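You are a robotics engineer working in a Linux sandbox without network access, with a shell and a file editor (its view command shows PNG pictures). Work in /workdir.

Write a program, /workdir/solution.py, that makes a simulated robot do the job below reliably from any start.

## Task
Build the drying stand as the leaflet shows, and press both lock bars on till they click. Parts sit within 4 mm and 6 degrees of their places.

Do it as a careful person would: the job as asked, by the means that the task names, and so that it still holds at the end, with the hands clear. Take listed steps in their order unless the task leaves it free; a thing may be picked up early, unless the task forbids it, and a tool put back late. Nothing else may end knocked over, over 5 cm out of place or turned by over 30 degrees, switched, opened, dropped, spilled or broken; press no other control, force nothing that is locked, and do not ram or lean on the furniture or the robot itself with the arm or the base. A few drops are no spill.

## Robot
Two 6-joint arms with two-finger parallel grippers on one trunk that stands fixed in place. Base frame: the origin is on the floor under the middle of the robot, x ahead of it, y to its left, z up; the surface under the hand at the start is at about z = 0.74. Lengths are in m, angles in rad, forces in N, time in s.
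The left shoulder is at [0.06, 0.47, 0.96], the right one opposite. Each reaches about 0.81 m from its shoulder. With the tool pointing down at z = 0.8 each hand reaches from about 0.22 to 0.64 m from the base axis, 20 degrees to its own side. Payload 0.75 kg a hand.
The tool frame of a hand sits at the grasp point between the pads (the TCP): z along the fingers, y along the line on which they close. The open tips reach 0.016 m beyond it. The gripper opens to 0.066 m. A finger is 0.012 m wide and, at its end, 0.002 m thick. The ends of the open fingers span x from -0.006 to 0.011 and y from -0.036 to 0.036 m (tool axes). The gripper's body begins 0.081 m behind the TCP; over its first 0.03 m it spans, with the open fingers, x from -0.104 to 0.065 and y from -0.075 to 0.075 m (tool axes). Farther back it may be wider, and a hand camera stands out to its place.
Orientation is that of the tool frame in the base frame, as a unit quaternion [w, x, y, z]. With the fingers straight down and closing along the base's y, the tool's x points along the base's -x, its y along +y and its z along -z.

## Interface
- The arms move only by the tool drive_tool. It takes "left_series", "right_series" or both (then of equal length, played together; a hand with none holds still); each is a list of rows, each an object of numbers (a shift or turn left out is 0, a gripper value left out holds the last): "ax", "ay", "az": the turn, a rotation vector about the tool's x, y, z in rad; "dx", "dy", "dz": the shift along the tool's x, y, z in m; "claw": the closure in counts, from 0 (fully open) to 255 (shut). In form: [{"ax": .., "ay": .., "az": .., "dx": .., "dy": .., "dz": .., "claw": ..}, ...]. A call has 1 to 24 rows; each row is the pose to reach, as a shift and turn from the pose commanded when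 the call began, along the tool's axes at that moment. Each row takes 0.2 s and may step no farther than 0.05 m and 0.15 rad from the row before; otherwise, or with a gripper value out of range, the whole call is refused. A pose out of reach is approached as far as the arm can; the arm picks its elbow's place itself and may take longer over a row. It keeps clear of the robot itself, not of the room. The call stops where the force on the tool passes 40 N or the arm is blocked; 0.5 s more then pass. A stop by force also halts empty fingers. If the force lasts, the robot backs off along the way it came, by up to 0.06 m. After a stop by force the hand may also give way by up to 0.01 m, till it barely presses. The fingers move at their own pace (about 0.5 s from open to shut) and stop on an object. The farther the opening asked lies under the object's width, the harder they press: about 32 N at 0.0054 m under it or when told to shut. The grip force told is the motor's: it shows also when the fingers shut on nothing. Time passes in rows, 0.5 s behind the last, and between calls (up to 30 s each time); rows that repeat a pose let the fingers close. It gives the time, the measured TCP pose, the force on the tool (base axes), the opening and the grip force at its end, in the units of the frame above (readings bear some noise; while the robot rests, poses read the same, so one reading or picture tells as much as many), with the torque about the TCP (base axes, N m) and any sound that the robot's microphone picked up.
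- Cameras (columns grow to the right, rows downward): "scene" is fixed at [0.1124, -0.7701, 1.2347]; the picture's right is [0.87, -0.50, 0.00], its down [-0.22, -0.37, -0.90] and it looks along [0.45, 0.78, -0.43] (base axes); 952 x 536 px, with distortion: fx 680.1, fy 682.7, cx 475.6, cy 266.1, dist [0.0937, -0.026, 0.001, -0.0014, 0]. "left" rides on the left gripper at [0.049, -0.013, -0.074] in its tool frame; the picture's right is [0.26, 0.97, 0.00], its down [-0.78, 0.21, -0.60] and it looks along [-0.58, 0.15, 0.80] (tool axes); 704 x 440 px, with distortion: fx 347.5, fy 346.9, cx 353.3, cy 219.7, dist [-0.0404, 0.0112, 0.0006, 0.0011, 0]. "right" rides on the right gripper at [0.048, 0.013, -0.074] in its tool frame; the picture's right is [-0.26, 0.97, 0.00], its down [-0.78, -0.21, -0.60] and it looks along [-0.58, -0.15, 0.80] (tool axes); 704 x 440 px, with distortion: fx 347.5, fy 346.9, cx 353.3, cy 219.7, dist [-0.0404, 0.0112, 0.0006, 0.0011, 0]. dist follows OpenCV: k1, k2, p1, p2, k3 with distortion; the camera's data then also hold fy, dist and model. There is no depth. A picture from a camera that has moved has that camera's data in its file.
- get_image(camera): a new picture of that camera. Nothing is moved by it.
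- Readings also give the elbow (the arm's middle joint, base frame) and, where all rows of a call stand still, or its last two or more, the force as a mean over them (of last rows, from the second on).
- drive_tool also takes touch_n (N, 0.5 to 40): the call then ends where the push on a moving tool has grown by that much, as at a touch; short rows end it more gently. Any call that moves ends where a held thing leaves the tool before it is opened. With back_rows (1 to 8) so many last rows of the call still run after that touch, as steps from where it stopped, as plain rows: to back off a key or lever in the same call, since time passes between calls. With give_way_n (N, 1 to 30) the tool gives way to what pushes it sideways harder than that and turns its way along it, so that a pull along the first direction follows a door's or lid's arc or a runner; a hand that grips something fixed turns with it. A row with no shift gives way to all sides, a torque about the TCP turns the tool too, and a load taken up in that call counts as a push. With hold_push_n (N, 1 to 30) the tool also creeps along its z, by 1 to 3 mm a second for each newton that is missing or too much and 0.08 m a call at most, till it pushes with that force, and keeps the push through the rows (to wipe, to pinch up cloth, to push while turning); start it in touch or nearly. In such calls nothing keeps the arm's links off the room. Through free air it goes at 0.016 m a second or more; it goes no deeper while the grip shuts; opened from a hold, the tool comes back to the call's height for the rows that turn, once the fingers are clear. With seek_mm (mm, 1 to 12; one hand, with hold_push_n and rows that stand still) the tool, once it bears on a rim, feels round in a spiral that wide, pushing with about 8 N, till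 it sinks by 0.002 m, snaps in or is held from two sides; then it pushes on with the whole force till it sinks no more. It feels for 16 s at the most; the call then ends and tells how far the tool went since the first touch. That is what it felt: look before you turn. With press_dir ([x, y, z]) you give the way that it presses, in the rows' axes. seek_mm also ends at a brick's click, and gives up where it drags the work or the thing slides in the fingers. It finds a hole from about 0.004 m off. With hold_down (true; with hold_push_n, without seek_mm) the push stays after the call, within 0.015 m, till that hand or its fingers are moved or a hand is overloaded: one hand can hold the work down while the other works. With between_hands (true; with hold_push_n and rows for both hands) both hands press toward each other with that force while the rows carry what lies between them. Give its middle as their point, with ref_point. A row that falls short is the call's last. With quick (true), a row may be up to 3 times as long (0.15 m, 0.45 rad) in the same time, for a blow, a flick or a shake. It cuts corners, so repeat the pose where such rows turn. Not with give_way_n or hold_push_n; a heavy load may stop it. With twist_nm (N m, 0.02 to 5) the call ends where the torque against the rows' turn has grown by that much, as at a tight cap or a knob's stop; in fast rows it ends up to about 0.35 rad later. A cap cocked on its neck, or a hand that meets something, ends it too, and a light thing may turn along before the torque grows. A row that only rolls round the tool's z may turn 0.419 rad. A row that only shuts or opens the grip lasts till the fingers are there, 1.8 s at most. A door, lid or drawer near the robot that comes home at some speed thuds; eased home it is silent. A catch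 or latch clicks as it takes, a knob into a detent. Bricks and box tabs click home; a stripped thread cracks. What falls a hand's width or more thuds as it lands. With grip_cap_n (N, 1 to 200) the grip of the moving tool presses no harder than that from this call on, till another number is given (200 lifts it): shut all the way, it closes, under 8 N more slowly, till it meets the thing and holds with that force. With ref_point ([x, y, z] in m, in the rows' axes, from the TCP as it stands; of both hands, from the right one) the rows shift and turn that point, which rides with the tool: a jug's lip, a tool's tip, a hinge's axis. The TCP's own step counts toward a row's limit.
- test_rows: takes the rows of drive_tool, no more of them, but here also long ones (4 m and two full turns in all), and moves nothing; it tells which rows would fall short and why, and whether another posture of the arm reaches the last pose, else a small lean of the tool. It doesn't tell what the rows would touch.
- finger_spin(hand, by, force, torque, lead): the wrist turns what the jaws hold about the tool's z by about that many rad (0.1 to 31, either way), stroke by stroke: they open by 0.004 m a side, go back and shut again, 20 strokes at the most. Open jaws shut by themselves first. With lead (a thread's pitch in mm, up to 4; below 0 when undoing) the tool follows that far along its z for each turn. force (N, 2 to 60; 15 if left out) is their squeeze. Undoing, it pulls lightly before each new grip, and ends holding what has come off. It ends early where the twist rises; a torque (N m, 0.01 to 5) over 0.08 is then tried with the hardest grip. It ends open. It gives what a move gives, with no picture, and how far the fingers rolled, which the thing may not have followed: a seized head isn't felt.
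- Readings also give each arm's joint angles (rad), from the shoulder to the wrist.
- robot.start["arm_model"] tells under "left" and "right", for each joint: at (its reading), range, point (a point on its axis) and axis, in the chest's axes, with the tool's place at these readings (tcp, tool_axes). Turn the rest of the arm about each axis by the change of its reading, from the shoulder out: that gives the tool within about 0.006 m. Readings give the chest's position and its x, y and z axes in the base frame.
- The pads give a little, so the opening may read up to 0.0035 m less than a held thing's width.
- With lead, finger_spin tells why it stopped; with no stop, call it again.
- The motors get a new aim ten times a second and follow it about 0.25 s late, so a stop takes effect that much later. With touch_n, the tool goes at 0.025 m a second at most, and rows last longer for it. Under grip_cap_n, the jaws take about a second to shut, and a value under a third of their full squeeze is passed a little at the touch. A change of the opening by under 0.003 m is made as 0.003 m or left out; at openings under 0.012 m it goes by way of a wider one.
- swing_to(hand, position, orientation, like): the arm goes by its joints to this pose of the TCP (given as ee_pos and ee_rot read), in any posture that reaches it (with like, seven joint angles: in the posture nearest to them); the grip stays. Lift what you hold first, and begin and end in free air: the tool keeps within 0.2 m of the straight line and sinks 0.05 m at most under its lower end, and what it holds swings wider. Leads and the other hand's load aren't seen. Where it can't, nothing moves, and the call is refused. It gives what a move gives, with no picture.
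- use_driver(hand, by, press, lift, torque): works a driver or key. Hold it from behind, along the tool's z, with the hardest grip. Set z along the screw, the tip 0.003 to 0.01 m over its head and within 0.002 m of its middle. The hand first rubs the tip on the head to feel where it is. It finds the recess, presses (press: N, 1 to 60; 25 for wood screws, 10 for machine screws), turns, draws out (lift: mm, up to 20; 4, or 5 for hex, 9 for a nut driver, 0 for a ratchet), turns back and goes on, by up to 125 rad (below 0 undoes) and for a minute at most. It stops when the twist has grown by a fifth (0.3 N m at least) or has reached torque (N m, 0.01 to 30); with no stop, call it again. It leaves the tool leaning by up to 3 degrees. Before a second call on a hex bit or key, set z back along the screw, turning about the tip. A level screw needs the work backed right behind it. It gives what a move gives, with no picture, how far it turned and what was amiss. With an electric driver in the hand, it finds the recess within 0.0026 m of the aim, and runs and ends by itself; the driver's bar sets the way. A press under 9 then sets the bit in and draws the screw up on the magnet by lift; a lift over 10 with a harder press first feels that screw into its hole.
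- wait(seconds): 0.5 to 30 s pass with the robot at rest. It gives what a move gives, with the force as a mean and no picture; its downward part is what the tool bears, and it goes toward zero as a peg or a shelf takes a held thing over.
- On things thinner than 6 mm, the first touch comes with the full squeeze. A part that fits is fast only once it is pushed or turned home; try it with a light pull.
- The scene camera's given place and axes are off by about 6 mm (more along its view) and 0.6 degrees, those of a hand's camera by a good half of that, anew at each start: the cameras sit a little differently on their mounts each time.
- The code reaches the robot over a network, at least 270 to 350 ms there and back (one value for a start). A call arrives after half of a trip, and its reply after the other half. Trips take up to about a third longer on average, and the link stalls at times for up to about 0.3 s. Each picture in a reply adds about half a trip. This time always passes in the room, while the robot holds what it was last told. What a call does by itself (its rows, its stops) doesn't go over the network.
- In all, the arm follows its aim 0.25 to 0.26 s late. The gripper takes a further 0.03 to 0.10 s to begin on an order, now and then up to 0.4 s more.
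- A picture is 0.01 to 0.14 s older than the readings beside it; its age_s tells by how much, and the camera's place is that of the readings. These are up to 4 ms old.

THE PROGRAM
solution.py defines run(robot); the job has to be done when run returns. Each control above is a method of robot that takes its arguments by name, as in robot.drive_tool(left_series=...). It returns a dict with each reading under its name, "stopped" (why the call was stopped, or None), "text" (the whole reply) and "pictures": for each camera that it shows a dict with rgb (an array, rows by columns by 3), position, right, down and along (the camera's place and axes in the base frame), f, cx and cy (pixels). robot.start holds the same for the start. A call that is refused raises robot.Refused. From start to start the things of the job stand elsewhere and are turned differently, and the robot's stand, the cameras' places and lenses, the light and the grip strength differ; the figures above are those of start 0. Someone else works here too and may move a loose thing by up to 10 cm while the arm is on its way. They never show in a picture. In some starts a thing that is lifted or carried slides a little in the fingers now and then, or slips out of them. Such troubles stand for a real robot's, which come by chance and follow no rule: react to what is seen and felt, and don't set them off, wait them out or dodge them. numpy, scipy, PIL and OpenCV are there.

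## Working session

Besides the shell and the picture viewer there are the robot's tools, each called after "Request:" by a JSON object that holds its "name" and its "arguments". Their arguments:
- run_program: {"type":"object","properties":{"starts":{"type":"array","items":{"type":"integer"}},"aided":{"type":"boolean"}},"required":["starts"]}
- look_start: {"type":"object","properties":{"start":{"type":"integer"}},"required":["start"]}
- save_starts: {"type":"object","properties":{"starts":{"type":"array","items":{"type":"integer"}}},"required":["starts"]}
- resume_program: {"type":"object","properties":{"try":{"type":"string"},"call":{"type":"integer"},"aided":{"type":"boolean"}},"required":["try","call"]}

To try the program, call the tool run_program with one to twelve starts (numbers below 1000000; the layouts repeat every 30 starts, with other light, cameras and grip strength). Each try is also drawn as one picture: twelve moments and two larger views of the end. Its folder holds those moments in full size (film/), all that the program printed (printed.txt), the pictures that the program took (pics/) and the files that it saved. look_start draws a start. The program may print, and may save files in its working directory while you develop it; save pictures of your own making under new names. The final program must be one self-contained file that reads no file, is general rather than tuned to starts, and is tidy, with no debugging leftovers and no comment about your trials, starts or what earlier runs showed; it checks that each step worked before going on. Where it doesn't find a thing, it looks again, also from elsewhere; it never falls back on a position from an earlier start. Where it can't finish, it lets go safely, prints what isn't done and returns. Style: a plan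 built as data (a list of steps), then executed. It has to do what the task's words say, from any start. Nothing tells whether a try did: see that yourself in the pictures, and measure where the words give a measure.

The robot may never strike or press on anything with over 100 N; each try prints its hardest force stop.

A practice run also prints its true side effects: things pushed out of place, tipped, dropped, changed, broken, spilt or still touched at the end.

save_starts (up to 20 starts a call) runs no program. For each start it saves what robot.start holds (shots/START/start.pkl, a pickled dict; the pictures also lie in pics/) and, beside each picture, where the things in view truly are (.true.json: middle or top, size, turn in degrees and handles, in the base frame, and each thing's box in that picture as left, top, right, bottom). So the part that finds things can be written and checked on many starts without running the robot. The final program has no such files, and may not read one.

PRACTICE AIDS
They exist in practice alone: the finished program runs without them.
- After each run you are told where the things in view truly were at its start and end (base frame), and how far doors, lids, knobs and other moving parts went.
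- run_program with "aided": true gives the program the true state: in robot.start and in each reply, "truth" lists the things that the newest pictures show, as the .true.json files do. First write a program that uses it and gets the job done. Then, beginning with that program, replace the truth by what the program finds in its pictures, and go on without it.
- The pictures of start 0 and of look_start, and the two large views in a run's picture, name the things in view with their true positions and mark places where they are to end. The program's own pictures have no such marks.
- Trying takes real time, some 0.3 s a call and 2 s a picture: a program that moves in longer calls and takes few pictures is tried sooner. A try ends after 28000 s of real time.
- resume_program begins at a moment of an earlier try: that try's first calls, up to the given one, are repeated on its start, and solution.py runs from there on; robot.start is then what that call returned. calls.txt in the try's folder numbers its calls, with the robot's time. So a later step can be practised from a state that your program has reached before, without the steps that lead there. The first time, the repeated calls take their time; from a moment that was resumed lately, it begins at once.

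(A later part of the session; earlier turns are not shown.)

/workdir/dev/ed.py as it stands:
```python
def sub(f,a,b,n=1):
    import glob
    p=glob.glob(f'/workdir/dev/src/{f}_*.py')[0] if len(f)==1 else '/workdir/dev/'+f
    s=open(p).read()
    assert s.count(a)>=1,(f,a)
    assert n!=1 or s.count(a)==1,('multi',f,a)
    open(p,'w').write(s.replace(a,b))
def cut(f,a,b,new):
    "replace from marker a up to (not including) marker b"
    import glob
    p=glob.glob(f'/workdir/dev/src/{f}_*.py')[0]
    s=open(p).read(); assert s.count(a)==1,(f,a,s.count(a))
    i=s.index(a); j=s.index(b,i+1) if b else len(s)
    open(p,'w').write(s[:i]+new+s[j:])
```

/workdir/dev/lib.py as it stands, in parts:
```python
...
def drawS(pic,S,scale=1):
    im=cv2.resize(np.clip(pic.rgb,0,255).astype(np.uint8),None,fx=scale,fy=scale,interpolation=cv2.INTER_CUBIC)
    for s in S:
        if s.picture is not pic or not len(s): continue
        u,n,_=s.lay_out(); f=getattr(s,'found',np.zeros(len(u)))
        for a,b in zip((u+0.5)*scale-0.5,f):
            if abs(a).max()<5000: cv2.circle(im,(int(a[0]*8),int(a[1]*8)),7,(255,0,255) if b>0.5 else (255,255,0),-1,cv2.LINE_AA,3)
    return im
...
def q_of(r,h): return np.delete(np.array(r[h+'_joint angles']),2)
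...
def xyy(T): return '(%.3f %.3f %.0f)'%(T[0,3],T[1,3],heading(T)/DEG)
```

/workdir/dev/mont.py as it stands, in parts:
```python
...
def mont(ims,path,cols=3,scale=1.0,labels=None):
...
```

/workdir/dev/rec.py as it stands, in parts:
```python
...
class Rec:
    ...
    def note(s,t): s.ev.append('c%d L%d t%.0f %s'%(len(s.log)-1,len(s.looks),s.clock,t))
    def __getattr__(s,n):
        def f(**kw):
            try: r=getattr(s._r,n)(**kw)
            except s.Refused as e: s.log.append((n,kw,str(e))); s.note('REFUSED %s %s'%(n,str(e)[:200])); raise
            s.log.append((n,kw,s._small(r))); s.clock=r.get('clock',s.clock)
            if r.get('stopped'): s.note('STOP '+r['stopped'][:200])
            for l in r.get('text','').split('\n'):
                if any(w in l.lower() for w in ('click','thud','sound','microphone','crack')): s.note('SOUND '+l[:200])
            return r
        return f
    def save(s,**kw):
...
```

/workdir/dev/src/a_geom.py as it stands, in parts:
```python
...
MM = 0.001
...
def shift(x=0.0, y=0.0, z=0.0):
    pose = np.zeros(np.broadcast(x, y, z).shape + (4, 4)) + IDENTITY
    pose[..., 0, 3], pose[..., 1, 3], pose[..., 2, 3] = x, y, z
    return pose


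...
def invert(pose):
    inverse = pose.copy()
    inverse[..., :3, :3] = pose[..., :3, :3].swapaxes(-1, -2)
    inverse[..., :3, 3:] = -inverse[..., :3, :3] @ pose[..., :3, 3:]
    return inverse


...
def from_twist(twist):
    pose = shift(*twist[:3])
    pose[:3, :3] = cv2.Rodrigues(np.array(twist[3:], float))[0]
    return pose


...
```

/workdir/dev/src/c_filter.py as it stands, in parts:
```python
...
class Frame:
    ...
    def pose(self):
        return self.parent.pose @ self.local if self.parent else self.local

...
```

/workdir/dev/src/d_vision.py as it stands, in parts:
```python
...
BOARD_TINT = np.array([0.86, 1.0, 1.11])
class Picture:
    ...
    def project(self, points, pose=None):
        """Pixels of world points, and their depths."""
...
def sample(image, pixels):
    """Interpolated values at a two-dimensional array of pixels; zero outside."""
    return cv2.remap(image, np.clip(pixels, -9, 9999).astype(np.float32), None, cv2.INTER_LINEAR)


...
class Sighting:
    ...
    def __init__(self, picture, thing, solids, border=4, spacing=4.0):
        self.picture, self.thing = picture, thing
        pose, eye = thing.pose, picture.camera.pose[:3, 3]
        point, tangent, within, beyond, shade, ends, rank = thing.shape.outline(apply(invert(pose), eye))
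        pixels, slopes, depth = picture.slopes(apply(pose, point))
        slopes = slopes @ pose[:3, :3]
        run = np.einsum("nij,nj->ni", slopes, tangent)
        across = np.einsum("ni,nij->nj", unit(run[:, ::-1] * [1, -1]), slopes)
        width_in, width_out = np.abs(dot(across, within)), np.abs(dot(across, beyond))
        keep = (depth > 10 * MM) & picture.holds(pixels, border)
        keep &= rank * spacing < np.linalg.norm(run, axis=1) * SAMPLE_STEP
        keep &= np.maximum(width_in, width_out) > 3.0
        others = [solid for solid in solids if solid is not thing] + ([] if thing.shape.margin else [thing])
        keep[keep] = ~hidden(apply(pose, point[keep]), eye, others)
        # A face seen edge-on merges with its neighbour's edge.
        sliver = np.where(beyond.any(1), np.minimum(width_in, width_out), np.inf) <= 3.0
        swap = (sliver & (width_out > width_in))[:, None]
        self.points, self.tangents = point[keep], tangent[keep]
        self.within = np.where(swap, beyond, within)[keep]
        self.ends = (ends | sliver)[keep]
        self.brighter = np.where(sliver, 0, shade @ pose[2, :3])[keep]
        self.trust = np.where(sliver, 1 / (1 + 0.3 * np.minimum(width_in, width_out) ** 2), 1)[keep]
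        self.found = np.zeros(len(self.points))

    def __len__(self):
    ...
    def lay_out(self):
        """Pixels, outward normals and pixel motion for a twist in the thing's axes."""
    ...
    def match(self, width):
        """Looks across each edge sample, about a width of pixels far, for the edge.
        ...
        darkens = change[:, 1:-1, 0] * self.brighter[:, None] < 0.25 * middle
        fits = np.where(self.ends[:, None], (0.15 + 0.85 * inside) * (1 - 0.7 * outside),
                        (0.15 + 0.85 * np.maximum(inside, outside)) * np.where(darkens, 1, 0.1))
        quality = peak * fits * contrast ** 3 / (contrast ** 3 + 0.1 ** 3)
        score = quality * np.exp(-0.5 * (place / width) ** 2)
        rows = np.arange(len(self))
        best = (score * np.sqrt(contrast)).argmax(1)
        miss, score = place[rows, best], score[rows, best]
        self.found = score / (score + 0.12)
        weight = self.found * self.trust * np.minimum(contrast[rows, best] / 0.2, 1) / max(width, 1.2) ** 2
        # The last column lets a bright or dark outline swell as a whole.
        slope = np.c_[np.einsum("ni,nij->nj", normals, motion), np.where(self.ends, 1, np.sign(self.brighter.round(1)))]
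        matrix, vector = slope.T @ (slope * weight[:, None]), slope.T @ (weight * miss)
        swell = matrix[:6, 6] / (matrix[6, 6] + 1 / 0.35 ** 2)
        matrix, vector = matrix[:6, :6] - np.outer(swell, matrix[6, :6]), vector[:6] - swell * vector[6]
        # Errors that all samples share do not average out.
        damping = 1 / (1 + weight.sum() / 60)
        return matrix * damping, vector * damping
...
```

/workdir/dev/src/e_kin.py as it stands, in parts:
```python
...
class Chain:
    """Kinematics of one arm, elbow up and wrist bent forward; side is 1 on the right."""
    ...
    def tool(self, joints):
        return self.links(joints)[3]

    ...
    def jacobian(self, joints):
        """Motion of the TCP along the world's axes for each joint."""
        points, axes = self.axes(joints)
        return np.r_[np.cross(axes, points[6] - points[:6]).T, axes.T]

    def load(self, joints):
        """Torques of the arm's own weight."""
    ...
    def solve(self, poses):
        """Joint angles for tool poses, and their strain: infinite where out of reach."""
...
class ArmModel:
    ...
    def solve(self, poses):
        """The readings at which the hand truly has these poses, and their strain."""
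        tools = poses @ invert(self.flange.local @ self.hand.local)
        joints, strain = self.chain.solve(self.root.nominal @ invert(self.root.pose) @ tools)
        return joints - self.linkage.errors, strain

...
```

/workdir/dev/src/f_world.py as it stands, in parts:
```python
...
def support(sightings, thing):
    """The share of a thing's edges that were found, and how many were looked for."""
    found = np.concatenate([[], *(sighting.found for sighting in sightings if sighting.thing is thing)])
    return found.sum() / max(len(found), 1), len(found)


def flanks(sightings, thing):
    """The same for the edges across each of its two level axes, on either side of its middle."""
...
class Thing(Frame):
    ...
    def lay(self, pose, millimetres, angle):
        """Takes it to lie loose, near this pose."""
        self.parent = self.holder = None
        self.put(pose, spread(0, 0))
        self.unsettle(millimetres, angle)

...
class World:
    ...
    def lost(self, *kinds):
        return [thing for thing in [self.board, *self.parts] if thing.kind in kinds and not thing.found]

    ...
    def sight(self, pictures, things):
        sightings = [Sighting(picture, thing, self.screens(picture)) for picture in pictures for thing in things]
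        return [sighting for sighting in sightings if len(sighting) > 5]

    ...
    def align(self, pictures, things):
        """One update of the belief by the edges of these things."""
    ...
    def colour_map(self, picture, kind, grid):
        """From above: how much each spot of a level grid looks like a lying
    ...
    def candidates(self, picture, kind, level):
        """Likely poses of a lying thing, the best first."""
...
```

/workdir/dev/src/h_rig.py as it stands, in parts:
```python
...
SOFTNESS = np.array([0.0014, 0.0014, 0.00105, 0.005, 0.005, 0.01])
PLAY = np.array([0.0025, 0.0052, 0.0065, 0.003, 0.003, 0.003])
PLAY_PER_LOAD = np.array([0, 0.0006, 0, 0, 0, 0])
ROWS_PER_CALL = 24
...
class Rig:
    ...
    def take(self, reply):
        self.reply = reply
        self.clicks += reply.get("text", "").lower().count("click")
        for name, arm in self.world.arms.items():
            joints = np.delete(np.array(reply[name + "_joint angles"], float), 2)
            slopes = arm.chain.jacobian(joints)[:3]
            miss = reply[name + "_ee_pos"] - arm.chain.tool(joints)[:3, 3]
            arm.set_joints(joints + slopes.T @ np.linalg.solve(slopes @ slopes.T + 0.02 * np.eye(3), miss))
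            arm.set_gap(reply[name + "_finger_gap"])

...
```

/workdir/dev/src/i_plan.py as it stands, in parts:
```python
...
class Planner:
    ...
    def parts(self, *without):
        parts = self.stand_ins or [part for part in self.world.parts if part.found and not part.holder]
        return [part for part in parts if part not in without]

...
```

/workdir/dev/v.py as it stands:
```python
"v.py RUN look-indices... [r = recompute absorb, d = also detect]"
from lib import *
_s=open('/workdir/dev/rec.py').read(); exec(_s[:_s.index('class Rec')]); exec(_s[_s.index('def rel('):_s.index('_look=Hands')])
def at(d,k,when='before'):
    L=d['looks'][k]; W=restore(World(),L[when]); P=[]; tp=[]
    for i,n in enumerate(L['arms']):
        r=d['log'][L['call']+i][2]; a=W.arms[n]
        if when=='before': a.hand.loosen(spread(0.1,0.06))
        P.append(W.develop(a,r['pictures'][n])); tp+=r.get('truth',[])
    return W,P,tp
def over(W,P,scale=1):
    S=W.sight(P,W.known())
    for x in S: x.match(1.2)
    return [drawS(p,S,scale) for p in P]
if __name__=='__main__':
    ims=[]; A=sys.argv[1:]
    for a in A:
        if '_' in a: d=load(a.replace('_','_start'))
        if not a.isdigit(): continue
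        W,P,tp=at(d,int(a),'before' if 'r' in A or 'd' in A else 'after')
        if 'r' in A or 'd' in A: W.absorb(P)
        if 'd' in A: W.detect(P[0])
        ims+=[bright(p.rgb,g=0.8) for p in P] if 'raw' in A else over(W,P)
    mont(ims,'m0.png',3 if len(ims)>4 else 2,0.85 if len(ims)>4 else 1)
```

View /workdir/dev/m0.png

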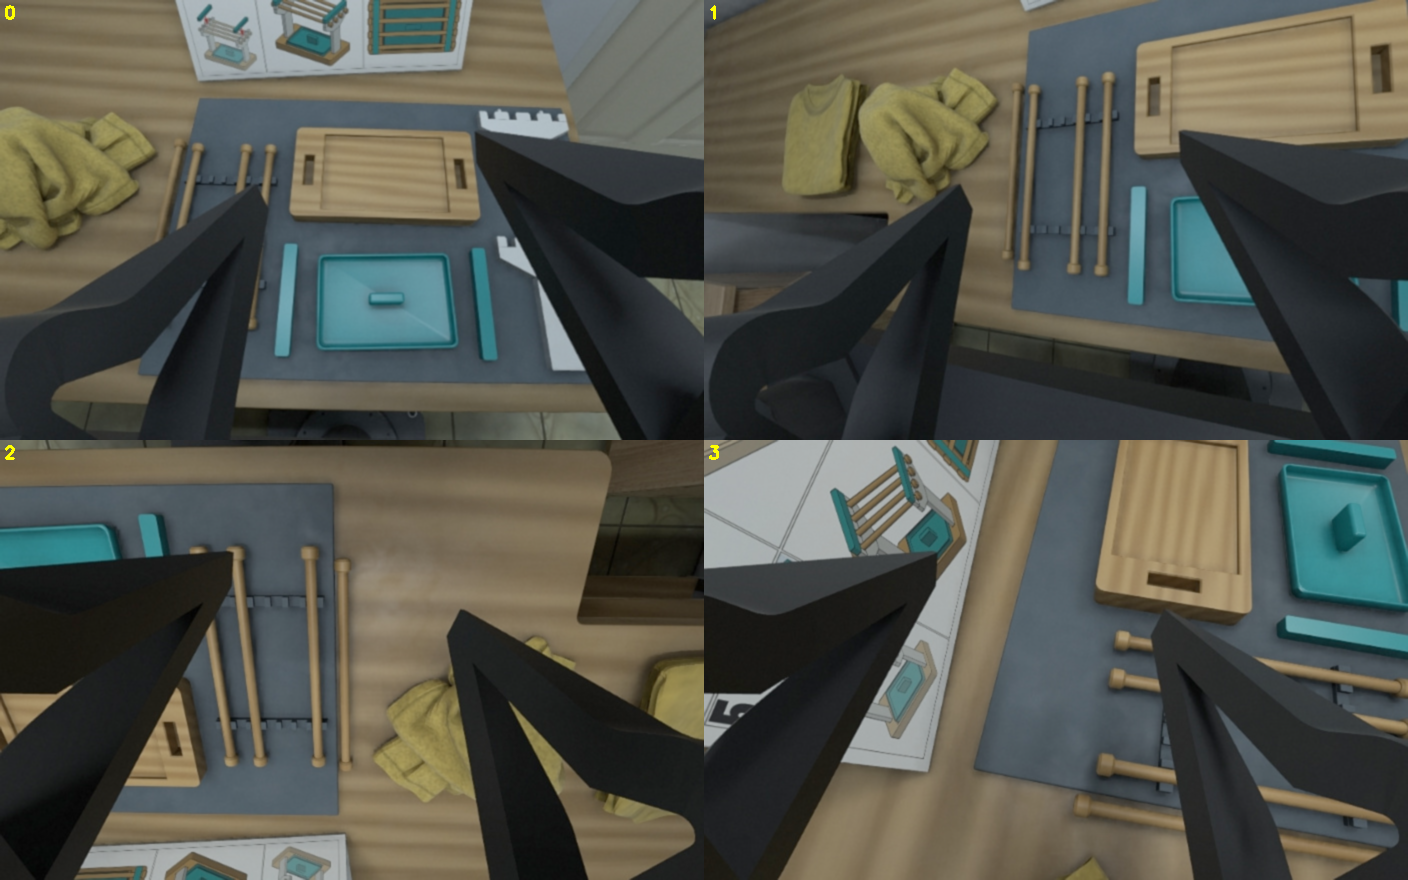

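```bash
cd /workdir/dev; cat > t.py <<'E'
from v import *
d=load('011_start17'); ims=[]
for k in (4,5,8):
    W,P,tp=at(d,k,'after'); p=P[0]; th=W.lost('rail')[0]
    C=W.candidates(p,'rail',0.0); print(k,[xyy(invert(W.board.pose)@c) for c in C])
    for c in C:
        if (invert(W.board.pose)@c)[1,3]>0.275:
            pr=W.belief.state; th.lay(c,10,5); S=W.align([p],[th]); print('  ',xyy(invert(W.board.pose)@th.pose),th.pose[2,3].round(4),support(S,th),flanks(S,th))
            u=p.project(th.pose[:3,3])[0].astype(int); im=drawS(p,S,3); ims.append(cv2.getRectSubPix(im,(240,800),tuple(map(float,u*3)))); W.belief.state=pr
    grid=W.grid(2*MM,(0.26,0.42)); m=W.colour_map(p,'rail',grid); ims.append(cv2.resize(np.repeat(((m[30:230,330:390]+0.4)*255).astype(np.uint8)[...,None],3,2),(240,800)))
W,P,tp=at(d,8,'after'); print(P[0].rgb[200,325:360].astype(int).T)
mont(ims,'m0.png',len(ims),0.8)
E
python t.py
```

```text
4 ['(-0.018 0.260 0)', '(-0.017 0.156 0)', '(-0.017 0.190 0)', '(-0.205 0.185 88)', '(-0.116 0.259 0)', '(0.078 0.258 0)', '(0.081 0.157 0)', '(-0.113 0.191 0)']
5 ['(-0.200 -0.061 -90)', '(0.204 -0.059 88)', '(0.203 -0.157 88)', '(0.208 0.040 88)', '(-0.201 -0.157 -90)', '(0.211 0.138 88)', '(-0.196 0.029 88)', '(0.200 -0.255 88)']
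8 ['(-0.007 0.288 1)', '(0.203 0.130 88)', '(0.091 0.289 1)', '(-0.199 0.294 86)', '(-0.206 0.192 88)', '(-0.097 0.291 -2)', '(0.200 0.032 88)', '(-0.023 0.258 1)']
   (-0.006 0.259 -0) 0.754 (np.float64(0.7991845119624948), 112) (array([0.    , 0.    , 0.8059, 0.7924]), array([ 0.,  0., 56., 56.]))
   (0.086 0.259 0) 0.7551 (np.float64(0.5146860825486846), 94) (array([0.7496, 0.509 , 0.5093, 0.5099]), array([ 2.,  4., 44., 44.]))
   (-0.217 0.290 90) 0.7543 (np.float64(0.3576386514801068), 156) (array([0.0521, 0.009 , 0.023 , 0.8123]), array([ 8.,  9., 73., 66.]))
   (-0.100 0.288 1) 0.7547 (np.float64(0.5152072139238432), 147) (array([0.8406, 0.243 , 0.6461, 0.3647]), array([ 9.,  6., 66., 66.]))
[[ 45  50  52  53  54  54  53  53  54  47  42  54  62  67  79  97 110 119 123 119 112 103  89  77  75  76  78  83  89  93  98 102 104 105 107]
 [ 52  57  60  62  63  63  62  62  61  52  45  55  59  59  64  77  88  97 102  98  90  82  72  65  66  69  72  75  79  84  87  89  91  92  94]
 [ 58  63  67  69  70  69  69  69  67  56  45  51  52  47  45  51  58  66  72  67  59  52  46  44  50  57  60  63  67  69  70  72  73  74  75]]
```

View /workdir/dev/m0.png

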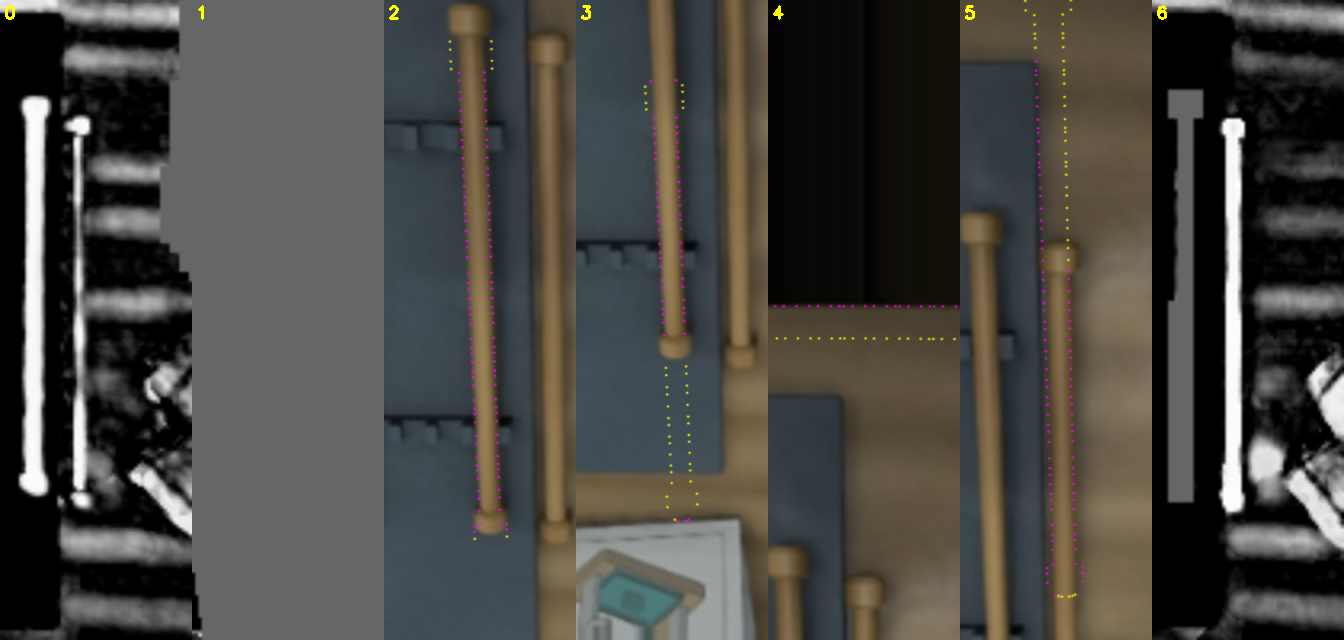

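```bash
cd /workdir/dev; cat > fr.py <<'E'
from v import *
def moves(pat):
    rows=[]
    for f in sorted(glob.glob('/workdir/runs/%s_*/log.pkl'%pat)):
        d=pickle.load(open(f,'rb')); aim={}; q0={h:q_of(d['log'][0][2],h) for h in ('left','right')}
        for i,(n,kw,r) in enumerate(d['log']):
            if not isinstance(r,dict) or n in('get_image','start'): continue
            h=kw['hand'] if n=='swing_to' else [k for k in kw if 'series' in k][0][:-7]; ch=Chain(1 if h=='right' else -1)
            q=q_of(r,h); J=ch.jacobian(q)[:3]; q=q+J.T@np.linalg.solve(J@J.T+0.02*np.eye(3),r[h+'_ee_pos']-ch.tool(q)[:3,3])
            if n=='swing_to':
                T=shift(*kw['position']); w,x,y,z=kw['orientation']; T[:3,:3]=Rotation.from_quat([x,y,z,w]).as_matrix(); aim[h]=T
            elif h in aim:
                A=np.array([aim[h]]+[aim[h]@from_twist([w[k] for k in ('dx','dy','dz','ax','ay','az')]) for w in kw[h+'_series']]); aim[h]=A[-1]
                if not r['stopped'] and 3<len(A)<25:
                    Q=ch.solve(A)[0]; rows.append(dict(f=f.split('/')[3],i=i,h=h,ch=ch,Q=Q,q0=q0[h],q=q,gap=r[h+'_finger_gap'],grip=r[h+'_finger_force'],F=r[h+'_force'],load=ch.load(q),J=J))
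            q0[h]=q
    return rows
if __name__=='__main__':
    R=moves(sys.argv[1]); pickle.dump(R,open('/tmp/moves.pkl','wb'))
    for r in R:
        r['t']=r['Q'][-1]+SOFTNESS*r['load']; r['lean']=(r['Q'][-2]-r['Q'][-1])/(PLAY+PLAY_PER_LOAD*abs(r['load'])); r['e']=r['q']-r['t']; r['x']=r['J']@r['e']
    R=[r for r in R if np.abs(r['lean']).max()<1.15 and np.abs(r['x']).max()<0.006]
    print(len(R))
    for j in range(6):
        X=np.array([[1,r['load'][j],r['lean'][j],r['lean'][j]*abs(r['load'][j]),(r['grip']>15 and 0.0105<r['gap']<0.0115)*r['J'][2,j],(r['grip']>15 and r['gap']>0.03)*r['J'][2,j]] for r in R]); y=np.array([r['e'][j] for r in R])
        c=np.linalg.lstsq(X,y,rcond=None)[0]; print(j,(c*1e3).round(2),'sd',(y.std()*1e3).round(2),((y-X@c).std()*1e3).round(2),'load',X[:,1].min().round(1),X[:,1].max().round(1))
    S=np.array([r['q'][2] for r in R]); X=np.array([r['x'] for r in R])*1e3; up=np.array([(r['J']@(r['t']-r['q0']))[2] for r in R])
    for a,b in [(0,.55),(.55,.7),(.7,.9),(.9,1.2),(1.2,1.6),(1.6,3)]:
        for nm,m in (('up',up>0),('dn',up<0)):
            m=m&(S>a)&(S<b); print(a,nm,m.sum(),X[m].mean(0).round(1),X[m].std(0).round(1),end=' | ')
        print()
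E
python fr.py '01[01]'
```

```text
1111
0 [-0.06  0.    0.19  0.    0.    0.  ] sd 2.17 2.16 load 0.0 0.0
1 [ 1.35 -0.11  1.46 -0.21 -1.62 -1.54] sd 3.49 3.08 load 3.1 18.5
2 [ 0.96  0.02 -1.4   0.03  2.21 -1.06] sd 4.72 4.57 load 3.8 7.8
3 [ -0.29  -0.11   0.61  -1.93  -1.53 -12.28] sd 3.48 3.41 load -0.9 0.9
4 [  0.3   -2.81  -0.73   1.06  -6.69 -20.67] sd 3.54 3.41 load -1.1 0.8
5 [-0.11  0.   -0.25 -0.    0.   -0.  ] sd 5.18 5.18 load -0.0 0.0
0 up 0 [nan nan nan] [nan nan nan] | 0 dn 0 [nan nan nan] [nan nan nan] | 
0.55 up 8 [ 0.1 -0.5 -2.1] [0.4 0.6 1.4] | 0.55 dn 9 [ 0.7 -0.3  1.6] [1.2 0.6 2.2] | 
0.7 up 21 [-0.5 -0.1 -1.2] [0.6 0.7 2.2] | 0.7 dn 19 [ 0.3 -0.4  1. ] [1.1 0.6 1.7] | 
0.9 up 72 [-0.3  0.2 -1.1] [1.  1.  1.8] | 0.9 dn 148 [0.  0.2 0.5] [0.8 0.8 1.5] | 
1.2 up 144 [-0.3  0.  -0.7] [1.  1.  1.2] | 1.2 dn 217 [-0.4  0.1  0.4] [1.1 1.  1.1] | 
1.6 up 239 [-0.1  0.  -0.5] [0.9 0.8 1. ] | 1.6 dn 234 [-0.2  0.2  0.1] [1.  1.  1.1] | /workdir/dev/fr.py:30: RuntimeWarning: Mean of empty slice.
  m=m&(S>a)&(S<b); print(a,nm,m.sum(),X[m].mean(0).round(1),X[m].std(0).round(1),end=' | ')
numpy/_core/_methods.py:136: RuntimeWarning: invalid value encountered in divide
  ret = um.true_divide(
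numpy/_core/_methods.py:222: RuntimeWarning: Degrees of freedom <= 0 for slice
  ret = _var(a, axis=axis, dtype=dtype, out=out, ddof=ddof,
numpy/_core/_methods.py:180: RuntimeWarning: invalid value encountered in divide
  arrmean = um.true_divide(arrmean, div, out=arrmean,
numpy/_core/_methods.py:211: RuntimeWarning: invalid value encountered in divide
  ret = um.true_divide(
```

```bash
cd /workdir/dev; cat > t.py <<'E'
from fr import *
import __main__
R=moves('01[01]')
for r in R:
    r['t']=r['Q'][-1]+SOFTNESS*r['load']; r['lean']=(r['Q'][-2]-r['Q'][-1])/(PLAY+PLAY_PER_LOAD*abs(r['load'])); r['e']=r['q']-r['t']; r['x']=r['J']@r['e']
R=[r for r in R if np.abs(r['lean']).max()<1.15 and np.abs(r['x']).max()<0.006]
def feats(r):
    J,l,g=r['J'],r['lean'],r['load']
    return np.c_[J[:,0]*l[0],J[:,1],J[:,1]*g[1],J[:,1]*l[1],J[:,1]*l[1]*g[1],J[:,2],J[:,2]*g[2],J[:,2]*l[2],J[:,2]*l[2]*g[2],J[:,3]*l[3],J[:,4]*l[4],J[:,4]*g[4],J[:,3]*g[3], J@(SOFTNESS*J[2])*(r['grip']>15 and 0.0105<r['gap']<0.0115)*1e3,J@(SOFTNESS*J[2])*(r['grip']>15 and r['gap']>0.03)*1e3]
for nm,sel in [('all',lambda d:True),('short',lambda d:d<0.009),('mid',lambda d:0.009<d<0.04),('long',lambda d:d>0.04)]:
    S=[r for r in R if sel(np.linalg.norm(r['J']@(r['t']-r['q0'])))]
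    X=np.concatenate([feats(r) for r in S]); y=np.concatenate([r['x'] for r in S])
    c=np.linalg.lstsq(X,y,rcond=None)[0]; print(nm,len(S),(c*1e3).round(2),(np.sqrt((y.reshape(-1,3)**2).mean(0))*1e3).round(2),((y-X@c).reshape(-1,3).std(0)*1e3).round(2))
for f in sorted({r['f'] for r in R}):
  for h in ('left','right'):
    S=[r for r in R if r['f']==f and r['h']==h]
    if len(S)<25: continue
    X=np.concatenate([np.c_[r['J']@(r['lean']*(PLAY+PLAY_PER_LOAD*abs(r['load']))),r['J']@(SOFTNESS*r['load'])] for r in S]); y=np.concatenate([r['x'] for r in S])
    c=np.linalg.lstsq(X,y,rcond=None)[0]; print(f,h,len(S),c.round(2),(y.reshape(-1,3).mean(0)*1e3).round(1),((y-X@c).reshape(-1,3).std(0)*1e3).round(2))
E
python t.py
```

```text
all 1111 [ 0.3   0.23 -0.03  2.12 -0.24 -0.    0.15 -1.64  0.19 -0.03  0.07 -1.3   3.12 -0.24 -0.96] [0.99 0.93 1.4 ] [0.94 0.88 1.19]
short 343 [-0.4  -3.96  0.21  8.52 -0.61 -2.41  0.58 -3.72  0.61  1.17  0.94 -1.07  5.09  0.31 -0.24] [0.76 0.67 1.65] [0.7  0.6  1.32]
mid 198 [ 0.06  0.6  -0.05  2.62 -0.27  0.66  0.07 -1.87  0.28 -0.59 -0.04 -0.96  3.43 -0.59 -1.35] [0.85 0.89 1.32] [0.78 0.82 0.98]
long 570 [ 0.76  0.42 -0.06  1.58 -0.2   1.19 -0.02 -1.94  0.16 -0.52 -0.04 -1.35  2.35 -1.03 -2.34] [1.15 1.06 1.26] [1.04 0.98 1.09]
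010_start1 left 34 [-0.08  0.05] [-0.1  0.2 -0.3] [1.   1.09 0.94]
010_start2 left 46 [-0.07  0.05] [-0.4  0.5 -0.4] [0.8  0.75 1.16]
010_start2 right 42 [-0.11  0.03] [-0.2 -0.3 -0.1] [0.6  0.79 1.2 ]
010_start25 left 86 [-0.13  0.04] [-0.1  0.4 -0.4] [0.98 0.83 1.24]
010_start7 right 37 [-0.01  0.  ] [-0.3 -0.  -0. ] [1.31 1.32 1.4 ]
010_start8 left 56 [-0.07  0.04] [-0.4  0.3 -0.3] [0.92 0.73 0.93]
011_start0 left 34 [ 0.02 -0.05] [-0.8 -0.1  0.6] [0.8  0.73 0.81]
011_start0 right 71 [-0.15  0.03] [-0.1 -0.3 -0.2] [0.87 0.74 1.4 ]
011_start13 left 53 [-0.22  0.02] [-0.2  0.  -0.4] [0.9  0.67 1.62]
011_start17 left 58 [-0.08  0.03] [0.1 0.3 0. ] [0.98 1.1  1.24]
011_start17 right 82 [-0.12  0.03] [-0.1  0.3 -0.3] [0.92 0.87 1.17]
011_start2 left 80 [-0.03  0.02] [-0.2  0.3 -0. ] [0.77 0.76 0.85]
011_start2 right 71 [-0.07  0.02] [-0.1 -0.1  0.1] [0.61 0.87 1.08]
011_start24 left 112 [-0.06  0.  ] [0.  0.5 0.2] [0.97 0.87 1.2 ]
011_start24 right 67 [-0.07  0.01] [-0.6 -0.3  0. ] [1.19 0.81 1.29]
011_start7 right 84 [-0.08  0.03] [-0.2 -0.3 -0.1] [0.97 0.86 1.23]
```

```bash
cd /workdir/dev
python - <<'E'
from ed import *
sub('h','PLAY = np.array([0.0025, 0.0052, 0.0065,','PLAY = np.array([0.0023, 0.0033, 0.007,')
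sub('h','[0, 0.0006, 0, 0, 0, 0]','[0, 0.00083, 0, 0, 0, 0]')
sub('h','''self.clicks += reply.get("text", "").lower().count("click")''','''self.clicks += any(sound in str(reply.get("heard")) for sound in ("snap", "click"))''')
sub('d','''        self.found = np.zeros(len(self.points))
''','''        self.found = self.tinted = np.zeros(len(self.points))
''')
sub('d','''        self.found = score / (score + 0.12)
''','''        self.found, self.tinted = score / (score + 0.12), colour[:, reach - 5:reach - 1].max(1)
''')
sub('rec.py',"""            for l in r.get('text','').split('\\n'):
                if any(w in l.lower() for w in ('click','thud','sound','microphone','crack')): s.note('SOUND '+l[:200])
""","""            if r.get('heard'): s.note('SOUND %s'%r['heard'])
""")
E
cat > ev.py <<'E'
from v import *
import collections
T=collections.defaultdict(list); rng=np.random.default_rng(1)
for f in sorted(glob.glob('/workdir/runs/%s_*/log.pkl'%sys.argv[1])):
    nm=f.split('/')[3]; d=load(nm)
    for k in range(6,len(d['looks']),2):
        W,P,tp=at(d,k,'after'); parts=[p for p in W.parts if p.found]
        for wrong in (0,1):
          for p in parts:
            N=p.nominal.copy()
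            if wrong:
                a=rng.uniform(0,7); r=rng.uniform(0.012,0.04); p.nominal=N@invert(p.pose)@shift(r*np.cos(a),r*np.sin(a))@p.pose
            S=W.sight(P,[p])
            for x in S: x.match(1.2)
            sh,c=support(S,p)
            if c>40:
                fs,fc=flanks(S,p); T[p.kind,'held' if p.holder else 'seat' if p.parent else 'lie',wrong].append((sh,np.concatenate([x.tinted for x in S]).mean(),fs[fc>8].min(),nm,k))
            p.nominal=N
pickle.dump(T,open('/tmp/ev.pkl','wb'))
for key in sorted(T):
    A=np.array([t[:3] for t in T[key]]); qs=[50,80,95] if key[2] else [1,5,20,50]
    print(*key,len(A),*[np.percentile(A[:,i],qs).round(2) for i in range(3)])
E
time python ev.py 011
```

```text
bar held 0 5 [0.69 0.69 0.72 0.77] [0.85 0.86 0.91 0.96] [0.42 0.42 0.46 0.63]
bar held 1 5 [0.09 0.19 0.28] [0.33 0.72 0.73] [0.05 0.07 0.11]
bar lie 0 151 [0.62 0.77 0.84 0.86] [0.93 0.97 0.99 1.  ] [0.24 0.59 0.73 0.84]
bar lie 1 147 [0.08 0.23 0.4 ] [0.43 0.7  0.86] [0.01 0.08 0.34]
bar seat 0 3 [0.86 0.86 0.86 0.86] [0.97 0.98 0.98 1.  ] [0.51 0.53 0.6  0.75]
bar seat 1 3 [0.15 0.15 0.15] [0.51 0.64 0.71] [0.04 0.04 0.04]
base lie 0 123 [0.56 0.64 0.75 0.81] [0.54 0.7  0.8  0.87] [0.28 0.44 0.59 0.73]
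base lie 1 119 [0.1  0.2  0.46] [0.44 0.65 0.82] [0.02 0.06 0.16]
rail held 0 14 [0.6  0.64 0.7  0.74] [0.93 0.93 0.94 0.97] [0.43 0.46 0.57 0.72]
rail held 1 14 [0.17 0.27 0.39] [0.44 0.61 0.68] [0.09 0.17 0.31]
rail lie 0 192 [0.06 0.48 0.69 0.83] [0.3  0.84 0.93 0.97] [0.   0.11 0.56 0.79]
rail lie 1 180 [0.13 0.33 0.57] [0.35 0.7  0.93] [0.02 0.12 0.32]
rail seat 0 77 [0.64 0.7  0.75 0.79] [0.89 0.9  0.92 0.95] [0.41 0.51 0.67 0.75]
rail seat 1 75 [0.22 0.37 0.67] [0.44 0.8  0.9 ] [0.08 0.2  0.56]
tray held 0 15 [0.64 0.66 0.7  0.83] [0.76 0.77 0.84 0.98] [0.51 0.51 0.53 0.75]
tray held 1 15 [0.15 0.22 0.47] [0.55 0.67 0.78] [0.04 0.13 0.14]
tray lie 0 8 [0.73 0.74 0.78 0.85] [1. 1. 1. 1.] [0.53 0.55 0.58 0.74]
tray lie 1 8 [0.04 0.12 0.33] [0.65 0.73 0.91] [0.   0.01 0.01]
tray seat 0 56 [0.8  0.81 0.86 0.88] [0.79 0.95 0.97 0.99] [0.66 0.72 0.82 0.86]
tray seat 1 60 [0.16 0.26 0.45] [0.5  0.59 0.74] [0.02 0.09 0.14]
upright held 0 12 [0.56 0.57 0.6  0.64] [0.2  0.21 0.32 0.46] [0.44 0.44 0.5  0.55]
upright held 1 12 [0.09 0.1  0.17] [0.28 0.33 0.56] [0.01 0.07 0.1 ]
upright lie 0 57 [0.59 0.6  0.68 0.73] [0.45 0.48 0.61 0.7 ] [0.32 0.35 0.51 0.63]
upright lie 1 62 [0.07 0.23 0.3 ] [0.42 0.6  0.7 ] [0.01 0.08 0.16]
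upright seat 0 83 [0.3  0.37 0.52 0.62] [0.01 0.04 0.19 0.47] [0.25 0.29 0.44 0.54]
upright seat 1 84 [0.12 0.17 0.26] [0.21 0.37 0.58] [0.06 0.11 0.15]
real	0m28.697s
user	0m28.437s
sys	0m0.248s
```

```bash
cd /workdir/dev; cat > t.py <<'E'
from v import *
T=pickle.load(open('/tmp/ev.pkl','rb')); L=sorted(T['upright','seat',0])[:12:2]; ims=[]; D={}
for sh,ti,fl,nm,k in L:
    d=D.setdefault(nm,None) or load(nm); D[nm]=d; W,P,tp=at(d,k,'after'); S=W.sight(P,W.parts[2:4])
    for x in S: x.match(1.2)
    x=min((x for x in S if len(x)>25),key=lambda x:x.found.mean()); u,n,_=x.lay_out(); p=x.picture; arm=[a for a in W.arms.values() if a.camera is p.camera][0]
    c=sample(p.rgb,(u-4*n)[None])[0]*80*BOARD_TINT/W.greys[arm]; c=c[np.argsort(c[:,1])]; print(nm,k,round(sh,2),c[[len(c)//5,len(c)//2,-len(c)//5]].round().tolist())
    ims.append(drawS(p,S))
mont(ims,'m0.png',3,0.8)
E
python t.py
```

```text
011_start2 52 0.26 [[48.0, 52.0, 55.0], [78.0, 74.0, 68.0], [86.0, 76.0, 60.0]]
011_start2 54 0.32 [[61.0, 68.0, 70.0], [72.0, 81.0, 80.0], [78.0, 88.0, 88.0]]
011_start2 36 0.37 [[73.0, 71.0, 64.0], [73.0, 84.0, 85.0], [84.0, 96.0, 97.0]]
011_start2 42 0.4 [[60.0, 65.0, 63.0], [77.0, 81.0, 83.0], [84.0, 92.0, 94.0]]
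011_start24 60 0.42 [[66.0, 69.0, 73.0], [72.0, 76.0, 80.0], [74.0, 77.0, 81.0]]
011_start2 58 0.44 [[76.0, 75.0, 73.0], [80.0, 80.0, 79.0], [80.0, 84.0, 85.0]]
```

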